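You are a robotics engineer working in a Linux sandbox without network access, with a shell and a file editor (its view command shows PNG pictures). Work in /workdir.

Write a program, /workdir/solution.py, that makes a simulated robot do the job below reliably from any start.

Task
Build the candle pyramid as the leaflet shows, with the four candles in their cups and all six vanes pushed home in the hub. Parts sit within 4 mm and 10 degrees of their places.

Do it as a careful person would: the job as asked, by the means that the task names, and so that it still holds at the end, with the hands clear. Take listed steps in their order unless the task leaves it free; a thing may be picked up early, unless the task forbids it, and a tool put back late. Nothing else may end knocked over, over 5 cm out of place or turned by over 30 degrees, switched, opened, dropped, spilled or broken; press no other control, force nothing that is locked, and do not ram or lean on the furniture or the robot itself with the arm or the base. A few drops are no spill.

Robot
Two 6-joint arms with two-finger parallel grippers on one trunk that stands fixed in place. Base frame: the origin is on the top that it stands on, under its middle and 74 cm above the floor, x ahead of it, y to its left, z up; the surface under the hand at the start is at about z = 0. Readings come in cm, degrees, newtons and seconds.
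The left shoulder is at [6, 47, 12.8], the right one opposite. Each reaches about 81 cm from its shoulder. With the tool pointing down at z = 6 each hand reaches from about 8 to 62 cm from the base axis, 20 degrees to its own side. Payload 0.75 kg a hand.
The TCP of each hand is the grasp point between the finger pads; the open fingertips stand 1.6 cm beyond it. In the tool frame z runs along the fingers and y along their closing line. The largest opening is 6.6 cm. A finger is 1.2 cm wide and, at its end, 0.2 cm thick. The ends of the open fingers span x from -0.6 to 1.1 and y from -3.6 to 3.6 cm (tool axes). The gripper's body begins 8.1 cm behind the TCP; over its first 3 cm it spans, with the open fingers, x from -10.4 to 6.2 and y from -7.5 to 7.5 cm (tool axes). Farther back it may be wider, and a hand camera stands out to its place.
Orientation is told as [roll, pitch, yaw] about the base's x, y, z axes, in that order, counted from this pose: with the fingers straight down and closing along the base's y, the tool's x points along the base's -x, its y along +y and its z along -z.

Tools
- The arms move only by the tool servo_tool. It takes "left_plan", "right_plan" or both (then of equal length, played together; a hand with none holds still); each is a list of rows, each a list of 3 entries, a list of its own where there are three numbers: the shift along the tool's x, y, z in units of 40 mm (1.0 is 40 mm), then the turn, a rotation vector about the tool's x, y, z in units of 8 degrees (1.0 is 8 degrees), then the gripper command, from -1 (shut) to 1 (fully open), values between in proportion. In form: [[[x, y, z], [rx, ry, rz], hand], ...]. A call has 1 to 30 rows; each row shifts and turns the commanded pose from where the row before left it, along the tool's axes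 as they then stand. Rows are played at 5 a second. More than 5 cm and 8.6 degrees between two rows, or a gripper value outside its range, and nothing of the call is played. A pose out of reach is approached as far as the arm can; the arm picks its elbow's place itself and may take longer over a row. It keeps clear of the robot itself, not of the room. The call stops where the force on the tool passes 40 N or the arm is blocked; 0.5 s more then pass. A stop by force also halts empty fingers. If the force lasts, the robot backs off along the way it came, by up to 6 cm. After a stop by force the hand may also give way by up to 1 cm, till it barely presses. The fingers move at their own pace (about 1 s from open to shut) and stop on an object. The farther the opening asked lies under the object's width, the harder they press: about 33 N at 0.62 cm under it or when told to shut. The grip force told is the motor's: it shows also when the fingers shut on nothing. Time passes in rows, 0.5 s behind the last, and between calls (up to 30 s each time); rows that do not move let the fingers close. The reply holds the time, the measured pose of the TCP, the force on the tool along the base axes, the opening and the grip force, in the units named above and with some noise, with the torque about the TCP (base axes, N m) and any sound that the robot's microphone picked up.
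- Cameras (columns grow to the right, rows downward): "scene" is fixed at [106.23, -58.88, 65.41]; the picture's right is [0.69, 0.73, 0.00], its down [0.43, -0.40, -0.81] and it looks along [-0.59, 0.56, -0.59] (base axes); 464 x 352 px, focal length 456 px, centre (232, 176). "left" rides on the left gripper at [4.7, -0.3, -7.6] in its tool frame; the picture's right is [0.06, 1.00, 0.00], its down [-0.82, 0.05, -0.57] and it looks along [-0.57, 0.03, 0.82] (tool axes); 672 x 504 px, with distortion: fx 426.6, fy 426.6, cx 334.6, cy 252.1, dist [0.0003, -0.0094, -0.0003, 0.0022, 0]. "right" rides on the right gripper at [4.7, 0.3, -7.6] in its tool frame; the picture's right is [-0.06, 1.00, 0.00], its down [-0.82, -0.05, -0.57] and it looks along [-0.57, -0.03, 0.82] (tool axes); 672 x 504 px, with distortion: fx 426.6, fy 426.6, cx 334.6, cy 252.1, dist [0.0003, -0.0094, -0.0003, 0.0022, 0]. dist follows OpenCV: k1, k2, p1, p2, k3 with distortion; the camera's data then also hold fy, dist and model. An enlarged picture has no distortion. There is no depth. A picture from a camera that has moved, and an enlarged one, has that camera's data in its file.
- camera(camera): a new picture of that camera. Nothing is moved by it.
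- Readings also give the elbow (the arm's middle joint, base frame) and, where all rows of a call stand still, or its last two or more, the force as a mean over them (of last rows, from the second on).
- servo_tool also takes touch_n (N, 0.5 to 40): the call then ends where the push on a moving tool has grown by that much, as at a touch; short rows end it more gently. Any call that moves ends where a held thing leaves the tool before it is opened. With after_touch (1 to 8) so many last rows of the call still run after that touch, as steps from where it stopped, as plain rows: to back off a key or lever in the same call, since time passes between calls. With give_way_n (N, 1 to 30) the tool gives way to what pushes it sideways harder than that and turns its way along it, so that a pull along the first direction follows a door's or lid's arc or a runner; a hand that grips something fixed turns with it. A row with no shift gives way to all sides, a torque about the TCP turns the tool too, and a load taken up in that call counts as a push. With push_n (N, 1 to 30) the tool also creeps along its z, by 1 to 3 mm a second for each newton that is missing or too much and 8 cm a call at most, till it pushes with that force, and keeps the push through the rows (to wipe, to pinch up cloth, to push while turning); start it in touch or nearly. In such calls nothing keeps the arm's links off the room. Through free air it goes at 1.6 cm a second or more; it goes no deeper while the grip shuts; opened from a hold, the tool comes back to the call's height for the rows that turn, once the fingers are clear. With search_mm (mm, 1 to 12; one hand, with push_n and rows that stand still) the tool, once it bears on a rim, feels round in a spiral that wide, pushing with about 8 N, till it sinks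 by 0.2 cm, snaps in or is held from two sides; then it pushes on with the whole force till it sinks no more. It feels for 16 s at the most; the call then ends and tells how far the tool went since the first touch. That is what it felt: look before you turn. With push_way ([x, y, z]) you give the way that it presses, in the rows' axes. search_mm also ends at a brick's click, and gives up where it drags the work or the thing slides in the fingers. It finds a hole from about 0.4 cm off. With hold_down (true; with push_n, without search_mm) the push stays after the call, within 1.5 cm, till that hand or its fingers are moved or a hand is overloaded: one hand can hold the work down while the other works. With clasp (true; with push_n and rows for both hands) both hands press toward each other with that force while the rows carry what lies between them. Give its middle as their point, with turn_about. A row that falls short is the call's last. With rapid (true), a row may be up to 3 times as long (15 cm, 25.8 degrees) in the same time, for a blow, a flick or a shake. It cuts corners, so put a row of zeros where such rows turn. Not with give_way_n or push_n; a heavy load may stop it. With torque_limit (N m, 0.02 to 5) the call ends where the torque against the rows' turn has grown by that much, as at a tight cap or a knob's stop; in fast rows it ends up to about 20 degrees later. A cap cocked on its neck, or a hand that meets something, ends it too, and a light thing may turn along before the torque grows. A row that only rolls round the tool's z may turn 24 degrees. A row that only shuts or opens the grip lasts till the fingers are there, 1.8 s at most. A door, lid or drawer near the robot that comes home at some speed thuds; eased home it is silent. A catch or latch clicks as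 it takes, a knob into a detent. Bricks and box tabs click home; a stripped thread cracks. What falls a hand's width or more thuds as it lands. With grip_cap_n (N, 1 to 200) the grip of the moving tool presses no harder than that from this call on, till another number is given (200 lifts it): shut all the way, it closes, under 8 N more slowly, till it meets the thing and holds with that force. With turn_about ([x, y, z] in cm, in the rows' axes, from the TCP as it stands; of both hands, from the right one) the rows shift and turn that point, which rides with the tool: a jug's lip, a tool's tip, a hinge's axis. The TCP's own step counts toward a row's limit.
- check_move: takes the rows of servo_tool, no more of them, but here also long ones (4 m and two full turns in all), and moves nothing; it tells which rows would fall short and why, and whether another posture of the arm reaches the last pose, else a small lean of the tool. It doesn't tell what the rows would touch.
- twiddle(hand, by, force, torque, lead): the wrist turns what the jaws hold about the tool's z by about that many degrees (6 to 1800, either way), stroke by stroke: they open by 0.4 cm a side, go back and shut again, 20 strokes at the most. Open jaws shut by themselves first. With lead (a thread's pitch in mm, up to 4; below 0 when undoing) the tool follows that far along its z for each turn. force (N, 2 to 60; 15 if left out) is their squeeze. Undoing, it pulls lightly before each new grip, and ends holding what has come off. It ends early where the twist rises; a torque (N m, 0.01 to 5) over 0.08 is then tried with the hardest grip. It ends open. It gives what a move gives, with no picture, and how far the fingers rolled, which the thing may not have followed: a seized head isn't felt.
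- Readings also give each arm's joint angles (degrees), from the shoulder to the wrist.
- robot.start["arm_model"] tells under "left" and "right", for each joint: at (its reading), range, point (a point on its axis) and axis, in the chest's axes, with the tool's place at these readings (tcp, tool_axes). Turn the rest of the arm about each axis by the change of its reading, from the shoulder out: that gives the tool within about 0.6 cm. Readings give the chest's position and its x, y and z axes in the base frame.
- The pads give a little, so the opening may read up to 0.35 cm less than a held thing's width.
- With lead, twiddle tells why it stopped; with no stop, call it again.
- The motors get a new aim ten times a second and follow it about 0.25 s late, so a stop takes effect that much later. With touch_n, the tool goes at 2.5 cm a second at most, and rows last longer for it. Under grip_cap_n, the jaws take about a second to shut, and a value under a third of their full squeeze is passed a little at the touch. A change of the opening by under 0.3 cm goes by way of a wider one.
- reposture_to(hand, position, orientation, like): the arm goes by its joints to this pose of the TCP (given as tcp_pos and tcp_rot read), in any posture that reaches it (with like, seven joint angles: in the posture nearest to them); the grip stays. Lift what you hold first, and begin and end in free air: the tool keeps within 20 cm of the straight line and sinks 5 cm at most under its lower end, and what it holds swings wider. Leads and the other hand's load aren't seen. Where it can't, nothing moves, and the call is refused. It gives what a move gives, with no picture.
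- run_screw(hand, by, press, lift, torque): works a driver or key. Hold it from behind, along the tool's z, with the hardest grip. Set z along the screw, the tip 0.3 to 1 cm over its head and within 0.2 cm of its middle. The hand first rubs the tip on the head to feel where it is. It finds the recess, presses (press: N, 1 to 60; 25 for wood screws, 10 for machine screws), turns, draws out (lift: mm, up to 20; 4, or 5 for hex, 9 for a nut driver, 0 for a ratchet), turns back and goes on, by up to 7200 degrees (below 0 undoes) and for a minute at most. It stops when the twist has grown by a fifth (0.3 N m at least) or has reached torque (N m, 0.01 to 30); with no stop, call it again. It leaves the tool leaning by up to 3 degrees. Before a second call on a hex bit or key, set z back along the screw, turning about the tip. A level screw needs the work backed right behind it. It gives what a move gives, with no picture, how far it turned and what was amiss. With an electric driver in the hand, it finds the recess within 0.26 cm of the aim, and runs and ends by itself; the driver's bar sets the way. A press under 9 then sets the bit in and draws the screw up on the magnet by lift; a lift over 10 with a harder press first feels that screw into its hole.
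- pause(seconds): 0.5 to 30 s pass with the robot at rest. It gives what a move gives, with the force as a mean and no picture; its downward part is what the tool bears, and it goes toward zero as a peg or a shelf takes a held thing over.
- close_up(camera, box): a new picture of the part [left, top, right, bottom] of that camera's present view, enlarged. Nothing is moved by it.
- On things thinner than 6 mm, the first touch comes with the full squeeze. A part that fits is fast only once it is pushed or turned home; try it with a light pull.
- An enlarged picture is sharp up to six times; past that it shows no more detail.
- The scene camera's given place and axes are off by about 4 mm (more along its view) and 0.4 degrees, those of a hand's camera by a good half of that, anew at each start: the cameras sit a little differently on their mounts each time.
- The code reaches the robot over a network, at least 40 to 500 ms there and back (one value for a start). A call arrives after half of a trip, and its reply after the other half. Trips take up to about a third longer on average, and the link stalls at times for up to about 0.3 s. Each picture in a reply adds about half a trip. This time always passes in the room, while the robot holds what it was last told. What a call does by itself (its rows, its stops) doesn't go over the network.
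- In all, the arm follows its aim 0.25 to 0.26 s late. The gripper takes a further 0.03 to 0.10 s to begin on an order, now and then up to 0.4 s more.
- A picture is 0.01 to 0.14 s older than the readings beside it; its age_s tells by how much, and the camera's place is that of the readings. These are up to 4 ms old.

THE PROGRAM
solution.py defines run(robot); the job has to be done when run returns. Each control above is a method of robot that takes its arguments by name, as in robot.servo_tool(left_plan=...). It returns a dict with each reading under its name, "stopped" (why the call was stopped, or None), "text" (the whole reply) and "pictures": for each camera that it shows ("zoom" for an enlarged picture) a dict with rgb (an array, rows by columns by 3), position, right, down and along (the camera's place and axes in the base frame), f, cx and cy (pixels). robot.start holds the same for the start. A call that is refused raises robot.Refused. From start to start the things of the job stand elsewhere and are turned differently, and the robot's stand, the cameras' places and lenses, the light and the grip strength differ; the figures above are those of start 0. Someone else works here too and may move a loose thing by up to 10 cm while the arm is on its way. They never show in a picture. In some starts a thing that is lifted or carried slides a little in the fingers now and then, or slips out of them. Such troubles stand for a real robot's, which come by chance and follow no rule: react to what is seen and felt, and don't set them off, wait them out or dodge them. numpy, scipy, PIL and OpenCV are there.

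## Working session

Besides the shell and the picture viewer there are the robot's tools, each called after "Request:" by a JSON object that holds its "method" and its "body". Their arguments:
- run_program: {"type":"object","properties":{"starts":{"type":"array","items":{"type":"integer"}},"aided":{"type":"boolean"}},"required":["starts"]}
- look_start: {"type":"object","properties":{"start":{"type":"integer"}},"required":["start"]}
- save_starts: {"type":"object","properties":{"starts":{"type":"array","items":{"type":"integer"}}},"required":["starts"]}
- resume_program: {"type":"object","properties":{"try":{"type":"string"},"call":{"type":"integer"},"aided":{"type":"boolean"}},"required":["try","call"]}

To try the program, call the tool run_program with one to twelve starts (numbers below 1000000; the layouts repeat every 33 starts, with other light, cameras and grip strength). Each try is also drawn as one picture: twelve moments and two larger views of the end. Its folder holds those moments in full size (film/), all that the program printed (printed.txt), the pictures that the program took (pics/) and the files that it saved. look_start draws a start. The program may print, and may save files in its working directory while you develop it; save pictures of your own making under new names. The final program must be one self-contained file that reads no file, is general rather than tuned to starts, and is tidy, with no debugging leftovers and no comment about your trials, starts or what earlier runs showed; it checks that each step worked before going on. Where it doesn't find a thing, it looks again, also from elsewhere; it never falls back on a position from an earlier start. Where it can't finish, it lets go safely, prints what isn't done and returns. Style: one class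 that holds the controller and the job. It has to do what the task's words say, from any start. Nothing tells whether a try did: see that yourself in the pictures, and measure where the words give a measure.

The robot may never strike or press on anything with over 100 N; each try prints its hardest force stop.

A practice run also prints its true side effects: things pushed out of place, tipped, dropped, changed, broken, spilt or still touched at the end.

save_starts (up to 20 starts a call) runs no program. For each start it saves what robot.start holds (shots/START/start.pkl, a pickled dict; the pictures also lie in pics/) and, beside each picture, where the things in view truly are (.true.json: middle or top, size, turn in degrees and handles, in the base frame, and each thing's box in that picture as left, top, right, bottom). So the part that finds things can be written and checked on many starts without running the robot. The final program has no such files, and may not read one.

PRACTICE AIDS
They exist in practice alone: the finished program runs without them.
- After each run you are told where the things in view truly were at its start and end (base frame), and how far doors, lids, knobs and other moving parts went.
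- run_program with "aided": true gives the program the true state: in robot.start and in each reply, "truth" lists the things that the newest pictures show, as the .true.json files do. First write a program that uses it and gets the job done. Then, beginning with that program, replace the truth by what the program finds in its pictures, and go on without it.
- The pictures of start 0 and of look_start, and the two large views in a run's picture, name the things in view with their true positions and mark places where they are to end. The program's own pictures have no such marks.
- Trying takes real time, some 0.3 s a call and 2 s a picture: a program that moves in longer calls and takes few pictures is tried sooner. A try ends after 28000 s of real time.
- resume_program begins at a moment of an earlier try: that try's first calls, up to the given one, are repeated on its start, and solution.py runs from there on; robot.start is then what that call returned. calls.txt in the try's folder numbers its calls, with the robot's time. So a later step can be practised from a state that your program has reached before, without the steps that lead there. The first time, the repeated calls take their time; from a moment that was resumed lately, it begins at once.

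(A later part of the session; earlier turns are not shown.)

View /workdir/m.png

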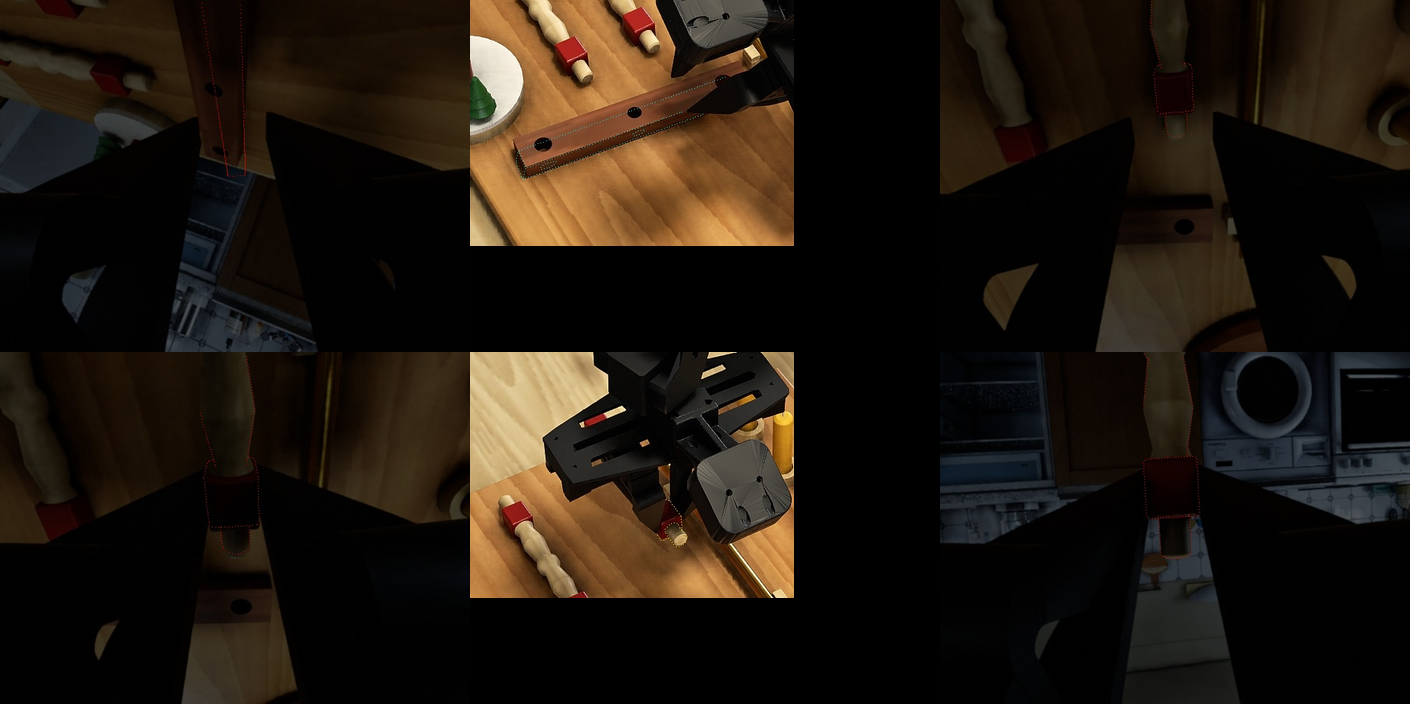

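```bash
cd /workdir; ls; wc -l src/*
```

```text
__pycache__
build.sh
exp
m.png
m2.png
m_scene.png
mont.py
pics
resume.txt
runs
shots
solution.py
src
src_v1
src_v2
start0
tr.py
   247 src/a_geom.py
    88 src/a_kin.py
   314 src/a_parts.py
   190 src/b_view.py
   214 src/c_fit.py
   166 src/d_state.py
   262 src/e_look.py
   207 src/f_plan.py
   151 src/g_move.py
   127 src/h_find.py
   248 src/i_hand.py
   244 src/j_job.py
     8 src/z_run.py
  2466 total
```

```bash
cd /workdir; cat src/j_job.py
```

```text
    # ------------------------------------------------------------ the job

    def start_up(self):
        """Finds the parts, and learns from the hands' cameras how far off the arms' readings are."""
        for arm in self.arms:
            self.park(arm)
        self.survey()
        for arm, near in product(self.arms, (False, True)):
            if near:
                self.observe(arm, [], self.middle(self.foot if self.foot.known else self.board)[None], [self.foot])
            view = self.picture(arm.camera)
            self.track(view, arm.camera, arm.hand)
            known = [body for body in self.parts if body.known]
            result = known and self.try_fit(view, arm.camera, self.board, known)
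            LOG('group', result and (round(result.score, 2), round(norm(result.z), 1)))
            if result and result.score > .45:
                self.take_fit(result)
                for body in known:
                    self.track(view, arm.camera, body)
        self.find_missing(scene=False)
        if not self.foot.known:
            raise Trouble('the foot is not to be found')
        self.plan_seats()

    def seat(self, sort, local, stages, turns=np.eye(4)[None], tips=((0, 0, 0),), parent=None):
        """A place for a part. Its stages tell how far short of it the part meets each opening, and whose that is."""
        return Record(kind=sort, parent=parent or self.foot, local=local, stages=stages, turns=turns, part=None,
                      tips=np.array(tips, float), way=EX if sort is VANE else EZ)

    def plan_seats(self):
        """The seats in the leaflet's order."""
        foot, hub, posts = [self.foot], [self.hub], self.of_kind(POST)
        turntable, yoke = self.of_kind(TURNTABLE), self.of_kind(YOKE)

        def far_first(places):
            return sorted(places, key=lambda T: -norm(carry(self.place(self.foot), T[:3, 3]) - self.right.shoulder))

        self.seats = [
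            self.seat(TURNTABLE, shift(z=1.6), [(1, foot)], spins(10)),
            *[self.seat(POST, T, [(TENON, foot)], spins(10)) for T in far_first([shift(x, 0, 1.72) for x in (-POST_X, POST_X)])],
            self.seat(YOKE, shift(z=14.1), [(TENON, posts)], spins(180), [(-POST_X, 0, 0), (POST_X, 0, 0)]),
            self.seat(SHAFT, shift(z=1.6), [(13.7, yoke), (4.4, turntable)], spins(10)),
            *[self.seat(CANDLE, T, [(1.3, foot)], spins(6)) for T in far_first([shift(x, y, 1.7) for x, y in CUPS])],
            self.seat(HUB, shift(z=HUB_HEIGHT), [(HUB_BORE, yoke)], spins(10)),
            *[self.seat(VANE, T, [(TENON, hub)], tips=[(-TENON, 0, 0)], parent=self.hub) for T in SOCKETS]]

    def open_seats(self):
        """The seat that is next; of the vanes' seats, any may be."""
        seats = [seat for seat in self.seats if not seat.part]
        return seats if seats and seats[0].kind is VANE else seats[:1]

    def seated(self):
        return [seat.part for seat in self.seats if seat.part]

    def loose(self, sort):
        return [body for body in self.of_kind(sort) if body.known and not body.seat]

    def source(self, body, extra=(), skews=(0,)):
        """The station at which a part lies now; one that is stuck in a seat has to leave it the way it came."""
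        seat = body.stuck_in
        if seat:
            way = self.way_out(seat) * (seat.stages[0][0] + 1.5)
            return self.station(body, body, body.kind.alike, way, without=[seat.parent], extra=extra)
        station = self.station(body, body, body.kind.alike, (0, 0, 3), extra=extra, skews=SKEWS if body.kind is YOKE else skews)
        station.costs = np.abs(station.skews) / (8 if self.ground_under(carry(body.local, body.model.middle)) else 4)
        return station

    def goal(self, body, seats, without=(), extra=()):
        """The station of some seats. A part had best be turned as the leaflet draws it, the hub as suits the vanes."""
        choices = [(seat, T) for seat in seats for T in seat.turns]
        homes = {seat: self.home(seat) @ shift(.3 * (seat.kind is VANE)) for seat in seats}
        poses = np.array([homes[seat] @ T for seat, T in choices])
        yaws, costs = np.array([heading(T[:3, 0]) for T in poses]), 0.
        if body.kind in (TURNTABLE, POST):
            off = np.abs(wrap(yaws - heading(self.place(self.foot)[:3, 0]), 90 if body.kind is POST else 180))
            costs = np.minimum(off, 15) / (5 if body.kind is POST else 10)
        elif body.kind is HUB and self.wished is not None:
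            costs = np.abs(wrap(yaws - self.wished, 60)) / 8
        ways = [homes[seat][:3, :3] @ seat.way * (seat.stages[0][0] + 1.5) for seat, _ in choices]
        station = self.station(body, None, poses, ways, costs, without, extra)
        station.seats = choices
        return station

    def plan_direct(self, bodies, seats, limit, **options):
        """The best move that brings one of some parts straight to one of some seats."""
        best = None
        for body in sorted(bodies, key=lambda body: (body.failures, abs(self.middle(body)[1]))):
            plan = self.plan_carry(self.source(body), self.goal(body, seats, **options), limit - 1.5 * body.failures)
            if plan:
                best, limit = plan, plan.cost + 1.5 * body.failures - .5
        return best

    def plan_move(self, bodies, seats, **options):
        """The best move toward some seats: straight there, or to a place where a part can be gripped better."""
        plan = self.plan_direct(bodies, seats, 14., **options)
        body = plan.start.body if plan else min(bodies, key=lambda body: body.failures)
        limit = plan.cost + 1.5 * body.failures - DETOUR * (1 + body.relays) if plan else 22.
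        goal = self.goal(body, seats, **options)
        plan = self.plan_relay(self.source(body), self.rests(body), [goal], limit) or plan or self.plan_detour(body, goal)
        if not plan:
            body.failures += 1
            raise Trouble(f'no hand can bring the {body.name} to its seat')
        LOG('plan', plan.start.body.name, plan.arm.name, plan.cost, 'direct' if plan.goal.seats else 'relay')
        return plan

    def plan_vane(self):
        """The best move of a vane if the hub could be turned at will; notes the heading that its socket should have."""
        seats = [self.seat(VANE, shift(z=HUB_HEIGHT) @ T @ SOCKETS[0], [(TENON, [])]) for T in spins(10)]
        plan = self.plan_move(self.loose(VANE), seats, without=[self.hub, *self.rotor()])
        last = plan if plan.goal.seats else plan.then
        self.wished = heading(last.goal.poses[last.last][:3, 0])
        return plan

    def hardest_cup(self, angle):
        """The cost of getting at the hardest cup once the frame stands, with the foot turned by an angle."""
        lying_now, self.foot.local = self.foot.local, self.foot.local @ spin(EZ, angle)
        frame = [(seat.kind.model, self.home(seat)) for seat in self.seats if seat.kind in (TURNTABLE, POST, YOKE, SHAFT)]
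        goals = [self.goal(self.of_kind(CANDLE)[0], [seat], extra=frame) for seat in self.seats if seat.kind is CANDLE]
        self.foot.local = lying_now
        plans = [self.plan_carry(goal, goal, 20.) for goal in goals]
        return max(plan.cost if plan else 20. for plan in plans)

    def set_foot(self):
        """Turns the foot a little on the spot, if the frame would bar the way to one of its cups."""
        if self.hardest_cup(0) > 7 and self.foot.failures < 3:
            angle = min((-20, -14, -8, 8, 14, 20), key=lambda angle: max(self.hardest_cup(angle), 4) + abs(angle) / 5)
            LOG('foot turn', angle)
            self.foot.failures += 1
            if not self.drag(self.foot, self.foot.local @ spin(EZ, angle), 200):
                return
            self.loosen(self.foot, self.slack(self.foot))
            self.check(self.foot, views=2)
        self.prepared.append(FOOT)

    def prepare(self, sort):
        """Brings a part within easy reach, if the growing pyramid would bar the way to it."""
        index = [seat.kind for seat in self.seats].index(sort)
        earlier = [(seat.kind.model, self.home(seat)) for seat in self.seats[:index]]
        for body in self.loose(sort):
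            goal = self.goal(body, [self.seats[index]], extra=earlier)
            late = self.plan_carry(self.source(body, earlier), goal, 14.)
            limit = late.cost - DETOUR * (1 + body.relays) if late else 22.
            plan = self.plan_relay(self.source(body), self.rests(body, earlier), [goal], limit)
            plan = plan if plan or late else self.plan_detour(body, goal, earlier)
            LOG('prepare', sort.name, late and late.cost, plan and (plan.arm.name, round(plan.cost, 1), plan.then.arm.name, round(plan.then.cost, 1)))
            if plan and body.relays < 3 and body.failures < 4:
                return self.carry_out(plan)
        self.prepared.append(sort)

    def carry_out(self, plan):
        """Makes a planned move. False if the part turns out to lie elsewhere."""
        arm, body = plan.arm, plan.start.body
        body.failures += 1
        if not self.take(plan):
            body.failures -= .7
            return False
        if plan.goal.seats:
            self.place_held(arm, plan.goal)
        else:
            self.put_down(arm, [plan.goal])
            body.relays += 1
        body.failures, body.shunned = 0, []
        return True

    def place_held(self, arm, goal):
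        """Seats the part in a hand and checks it; puts it down if this grip has not served."""
        body, k = arm.held, self.best_place(arm, goal)
        arm.tries += 1
        if k is None or arm.tries > 2:
            return self.put_down(arm)
        seat, turned = goal.seats[k]
        seat.local = seat.local @ turned
        self.insert(arm, seat)
        last = all(other.part for other in self.seats if other.kind is seat.kind)
        self.review(self.seated() if last else [member for member in seat.stages[0][1] if member.seat] + [body])

    def advance(self):
        """Does the next thing that the job needs."""
        seats = self.open_seats()
        sort, bodies = seats[0].kind, self.loose(seats[0].kind)
        for arm in self.arms:
            if arm.held:
                return self.place_held(arm, self.goal(arm.held, seats)) if arm.held.kind is sort else self.put_down(arm)
        if not bodies or not self.foot.known:
            raise Trouble(f'the {sort.name if self.foot.known else FOOT.name} is not to be found')
        for body, seat in product(bodies, seats):
            if self.misfit(body, seat) < 1 and not body.stuck_in:
                seat.part, body.seat = body, seat
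                return self.attach(body, seat.parent)
        for early in (FOOT, YOKE, HUB):
            if early not in self.prepared:
                return self.set_foot() if early is FOOT else self.prepare(early)
        if sort is HUB and self.loose(VANE):
            self.plan_vane()
        plan = self.plan_vane() if sort is VANE else self.plan_move(bodies, seats)
        if sort is VANE and plan.goal.seats:
            plan = self.plan_direct(bodies, seats, plan.cost + 1.5 * plan.start.body.failures + 2.5)
        if plan:
            self.carry_out(plan)
        elif self.rotor():
            angles = [wrap(self.wished - heading(self.home(seat)[:3, 0])) for seat in seats]
            self.turn_rotor(float(np.clip(min(angles, key=abs), -70, 70)))
        else:
            self.unseat(self.hub)

    def build(self):
        """Works till every seat is filled, or till nothing has come of many tries."""
        most, setbacks, steps, troubled = 0, 0, 0, False
        while setbacks < 8 and steps < 16:
            steps += 1
            try:
                if not self.seats:
                    self.start_up()
                elif troubled:
                    self.census()
                elif self.open_seats():
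                    self.advance()
                elif self.lean() > .3 and self.straightened < 3:
                    self.straighten()
                else:
                    return
                troubled = False
            except (Trouble, self.robot.Refused) as trouble:
                LOG('TROUBLE', trouble)
                setbacks, troubled, self.last_trouble = setbacks + 1, True, trouble
            filled = len(self.seated())
            if filled > most:
                most, setbacks, steps = filled, 0, 0
            LOG_STEP(self)

    def finish(self):
        """Frees the hands, takes them clear and tells what is not done."""
        for arm, action in product(self.arms, (self.put_down, self.park)):
            try:
                if arm.held or action == self.park:
                    action(arm)
            except (Trouble, self.robot.Refused) as trouble:
                print(f'The {arm.name} hand is not clear: {trouble}.')
        undone = [seat.kind.name for seat in self.seats if not seat.part or self.misfit(seat.part, seat) > 1.1]
        if undone or not self.seats:
            print(f'Not done: {", ".join(undone) or "everything"}. Last trouble: {self.last_trouble}.')
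        else:
            print('The pyramid is built.')
```

```bash
cd /workdir; cat src/f_plan.py
```

```text
    # ------------------------------------------------------------ planning

    def postures(self, arm, T):
        """The joint readings at which the hand truly has this pose, or each of these."""
        return joint_angles(arm.shoulder, inverse(arm.base.local) @ T @ inverse(arm.hand.local)) - arm.offsets

    def hand_pose(self, arm, q):
        return arm.base.local @ tool_pose(arm.shoulder, q + arm.offsets) @ arm.hand.local

    def obstacles(self, without=(), extra=()):
        """The boxes round the table and all that is known, but for some bodies or arms."""
        return boxes([(TABLE_MODEL, self.place(self.board)), *self.solids(without), *extra])

    def spaces(self, arm, q, gap, bounds):
        """How far from the boxes the hand's points are in a posture; the links' space counts as the palm's."""
        frames = joint_frames(arm.shoulder, q + arm.offsets)
        points = carry(arm.base.local @ frames[-1] @ arm.hand.local, hand_points(gap))
        fingers = 2 * len(FINGER_POINTS)
        spaces = np.r_[distances(bounds, points[:fingers], 3), distances(bounds, points[fingers:], 3.5)]
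        links = np.concatenate([carry(frames[1], UPPER_ARM_POINTS), carry(frames[3], FOREARM_POINTS)])
        spaces[-1] = min(spaces[-1], distances(bounds, carry(arm.base.local, links), 8).min() - LINK_RADIUS)
        return spaces

    def clearance(self, arm, q, gap, bounds, load=None):
        """The least room to spare round an arm in a posture; load gives points of a thing in its hand."""
        room = (self.spaces(arm, q, gap, bounds) - HAND_ROOM).min()
        return room if load is None else min(room, distances(bounds, carry(self.hand_pose(arm, q), load), 3).min())

    def route(self, arm, goal):
        """A few postures that lead to the goal on straight lines in the joints, clear of everything and, away
        from both ends, above whatever may lie on the board. None if there are none."""
        bounds, gap = self.obstacles([arm, arm.held]), max(arm.gap, arm.opening)
        load = arm.held and carry(arm.held.local, outline_points(arm.held.model))
        lows = np.concatenate([hand_points(gap)[::7], load if arm.held else np.zeros((1, 3))])
        hands = [self.hand_pose(arm, q) for q in (arm.q, goal)]
        ends = [carry(hand, lows) for hand in hands]
        rooms = [self.clearance(arm, q, gap, bounds, load) for q in (arm.q, goal)]

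        def allowed(q, care):
            points = carry(self.hand_pose(arm, q), lows)
            aways = [norm((points - end)[:, :2], axis=1).max() for end in ends]
            height = min(9.5, *(end[:, 2].min() - .5 + .45 * care * max(away - 3, 0) for end, away in zip(ends, aways)))
            room = min(1.8 * care, *(min(r - .1, .7 * care * r) + .15 * care * away for r, away in zip(rooms, aways)))
            return points[:, 2].min() > height and self.clearance(arm, q, gap, bounds, load) > room

        def free(a, b, care):
            count = int(travel(b - a) / 2) + 1
            return all(allowed(a + (b - a) * k / count, care) for k in sorted(range(1, count + 1), key=lambda k: k % 5))

        seeds = [arm.q, goal, (arm.q + goal) / 2]
        raised = [shift(z=up) @ hand @ shift(z=-back) for hand in hands for up, back in ((5, 0), (11, 0), (3, 6))]
        nodes = seeds[:2] + [np.clip(q + lift, JOINT_LOW, JOINT_HIGH) for q in seeds for lift in LIFTS]
        nodes += [q for q in self.postures(arm, np.array(raised)) if np.isfinite(strain(q))]
        for care in (1, 1, .7, .45):
            queue, paths = [(0., 0., 0, 0)], {}
            while queue:
                _, length, node, before = heapq.heappop(queue)
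                if node in paths or (node and not free(nodes[before], nodes[node], care)):
                    continue
                paths[node] = paths.get(before, []) + [nodes[node]]
                if node == 1:
                    return paths[1][1:]
                for k, q in enumerate(nodes):
                    longer = length + travel(q - nodes[node]) + 6
                    heapq.heappush(queue, (longer + travel(goal - q), longer, k, node))
            LOG('route is hard', arm.name, care, np.array(rooms), len(paths))
            strays = self.random.normal((0, -12, 10, 0, 5, 0), (10, 12, 15, 15, 15, 20), (6, 3, 6))
            nodes += list(np.clip(seeds + strays, JOINT_LOW, JOINT_HIGH).reshape(-1, 6))
        return None

    def station(self, body, parent, places, ways, costs=0., without=(), extra=(), skews=(0,)):
        """Where a part may be taken or left: its possible poses in a parent's axes, with their costs and the
        ways (base frame) along which it leaves or arrives. Fingers that come at a skew turn it as they shut."""
        places, skews = np.repeat(places, len(skews), 0), np.tile(skews, len(places))
        poses = self.place(parent) @ places
        return Record(body=body, places=places, poses=poses, seats=None, options={},
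                      skews=skews, skewed=np.array([spin(EZ, skew) for skew in skews]) @ poses,
                      ways=np.broadcast_to(ways, (len(places), 3)), costs=np.zeros(len(places)) + costs,
                      bounds=self.obstacles([body, *self.arms, *without], extra))

    def roughly_clear(self, hands, bounds):
        """Which of many hand poses are worth a closer check."""
        clear = np.ones(len(hands), bool)
        for *middle, radius in HAND_BALLS[::-1]:
            points = hands[clear, :3, :3] @ middle + hands[clear, :3, 3]
            clear[clear] = distances(bounds, points, radius + .1) > radius if len(points) else False
        return clear

    def options(self, arm, station, grips):
        """The costs of having the hand at each grip of a part at each pose of a station, room aside."""
        if (arm, id(grips)) not in station.options:
            costs = np.full((len(station.poses), len(grips.poses)), np.inf, np.float32)
            for ks, gs in np.array_split(np.indices(costs.shape).reshape(2, -1), costs.size // 40000 + 1, 1):
                hands = hand_for(station, ks, grips, gs)
                wrists = hands[:, :3] @ (0, 0, -HAND_LENGTH, 1)
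                keep = (norm(wrists - arm.shoulder, axis=1) < 62) & (wrists[:, 2] > 4)
                keep &= ~grips.hooks[gs] | (station.poses[ks, 2, 2] > .7)
                keep[keep] = np.isfinite(strain(self.postures(arm, hands[keep])))
                keep[keep] = self.roughly_clear(hands[keep], station.bounds)
                ks, gs, hands = ks[keep], gs[keep], hands[keep]
                stops = hands, hands @ shift(z=-BACK_OFF), hands.copy()
                stops[2][:, :3, 3] += station.ways[ks]
                postures = np.array([self.postures(arm, T) for T in stops])
                strains, smooth = strain(postures), np.abs(postures - postures[0]).max((0, 2), initial=0) < 65
                failed = sum(norm((hands - T) * (2, 2, 2, 1), axis=(1, 2)) < 1.2 for T in station.body.shunned)
                costs[ks, gs] = np.where(smooth, (strains.max(0) + strains[0]) / 2 + 1.5 * failed, np.inf) + station.costs[ks]
            station.options[arm, id(grips)] = Record(costs=costs, checked=set(), grips=grips)
        return station.options[arm, id(grips)]

    def cramp(self, arm, station, k, grips, grip):
        """The cost of what little room a hand has that comes to a part at one pose of a station and goes its way."""
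        hand, gap = hand_for(station, k, grips, grip), opening_for(station, k, grips, grip)
        own, way, ease = boxes([(station.body.model, station.poses[k])]), station.ways[k], np.inf
        for back in (0, 1.2, 2.6, BACK_OFF):
            T = hand @ shift(z=-back)
            if not grips.hooks[grip]:
                ease = min(ease, 2 * (distances(own, carry(T, hand_points(gap)), 2) / HAND_ROOM).min())
            if ease < grips.least:
                return np.inf
            ease = min(ease, (self.spaces(arm, self.postures(arm, T), gap, station.bounds) / HAND_ROOM).min())
        for part in np.linspace(1, 0, int(norm(way) / 2) + 2, endpoint=False):
            if ease < grips.least:
                return np.inf
            q = self.postures(arm, shift(*way * part) @ hand)
            ease = min(ease, (self.spaces(arm, q, grips.widths[grip], station.bounds) / HAND_ROOM).min())
        if station.skews[k]:
            points = carry(hand @ inverse(grips.poses[grip]), outline_points(station.body.model))
            points[:, 2] = np.maximum(points[:, 2], BOARD_TOP + .6)
            ease = min(ease, distances(station.bounds, points).min() * 8)
        return 4 * max(1 - ease / 4.5, 0) ** 2 if ease >= grips.least else np.inf

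    def easiest(self, arm, station, grips, grip, limit):
        """The cheapest of a station's poses for a grip, with its cost; the room is checked only as far as needed."""
        options = self.options(arm, station, grips)
        costs = options.costs[:, grip]
        while True:
            k = costs.argmin()
            if costs[k] >= limit or (k, grip) in options.checked:
                return k, float(costs[k])
            costs[k] += self.cramp(arm, station, k, grips, grip)
            options.checked.add((k, grip))

    def plan_carry(self, start, goal, limit):
        """The best way for one hand to bring a part from one station to another, if one costs less than limit."""
        grips, plan = start.body.kind.grips, None
        for arm in self.arms:
            takes = self.options(arm, start, grips).costs.min(0) + grips.costs
            if takes.min() >= limit:
                continue
            puts = self.options(arm, goal, grips).costs.min(0) + np.where(grips.seats | (not goal.seats), 0, np.inf)
            for grip in np.argsort(takes + puts):
                if takes[grip] + puts[grip] >= limit:
                    break
                i, take = self.easiest(arm, start, grips, grip, limit - puts[grip] - grips.costs[grip])
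                take += grips.costs[grip]
                if take + puts[grip] < limit:
                    k, put = self.easiest(arm, goal, grips, grip, limit - take)
                    if take + put < limit:
                        limit = take + put
                        plan = Record(arm=arm, start=start, first=i, goal=goal, last=k, grip=grip, cost=limit)
        return plan

    def rests(self, body, extra=(), as_it_lies=False):
        """Stations on the board where a part can be put down for the time being, those for both hands first.

        It is to lie as such parts usually do, or also as it does now. The yoke may be left to fall flat."""
        sort, board, found, given = body.kind, self.place(self.board), [], []
        bounds = boxes([(other.model, self.relative(other, self.board)) for other in self.parts + [self.stand]
                        if other.known and other is not body])
        turns = [turn(EZ, yaw) @ sort.rests[0] for yaw in range(0, sort.period if sort is VANE else min(sort.period, 180), 30)]
        if as_it_lies and (body.local @ sort.alike)[:, 2, :3].dot(sort.rests[0][2]).max() < .9:
            turns += [turn(EZ, yaw) @ body.local[:3, :3] for yaw in range(0, 360, 30)]
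        for way, R in enumerate(turns):
            outline = carry(lying(sort.model, R), outline_points(sort.model))
            for x, y in product(np.arange(-14, 13, 1.5), np.arange(-16, 37, 1.5)):
                points = outline + (x, y, 0)
                room = distances(bounds, points).min()
                if room > .8 and (np.abs(points[:, :2] - (0, 11)) < (15.5, 28)).all():
                    far = max(norm(carry(board, (x, y, 0)) - arm.shoulder) for arm in self.arms)
                    found.append((max(far - 66, 0) + 1.5 * (5 - room) + 4 * max(1.8 - room, 0), way, x, y))
        leans = (0, 50, -50) if sort is YOKE else (0,)
        for _, way, x, y in sorted(found):
            if all(way != other or norm((x - a, y - b)) > 2.5 for other, a, b in given):
                given.append((way, x, y))
                places = [shift(x, y) @ lying(sort.model, turns[way] @ turn(EX, lean)) @ sort.alike for lean in leans]
                costs = np.repeat(np.abs(leans) / 8, len(sort.alike))
                yield self.station(body, self.board, np.concatenate(places), (0, 0, 3), costs, extra=extra)

    def plan_relay(self, start, rests, goals, limit):
        """The move that brings a part to a rest with a better grip for some goal, if both moves cost less than limit."""
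        plan = None
        for count, rest in enumerate(rests):
            if limit < 1.5 or count > np.interp(limit, (3, 5, 10, 22, 25), (4, 25, 120, 160, 500)):
                break
            first = self.plan_carry(start, rest, limit)
            for goal in goals if first else ():
                second = self.plan_carry(rest, goal, limit - first.cost)
                if second:
                    plan, plan.then, limit = first, second, first.cost + second.cost - .3
        return plan

    def plan_detour(self, body, goal, extra=()):
        """The first of up to three moves that bring a part to a goal from wherever and however it lies."""
        start = self.source(body, skews=SKEWS)
        onward = (rest for rest in islice(self.rests(body, extra), 200) if self.plan_carry(rest, goal, 10.))
        return self.plan_relay(start, self.rests(body, extra, True), [goal, *islice(onward, 10)], 25.)
```

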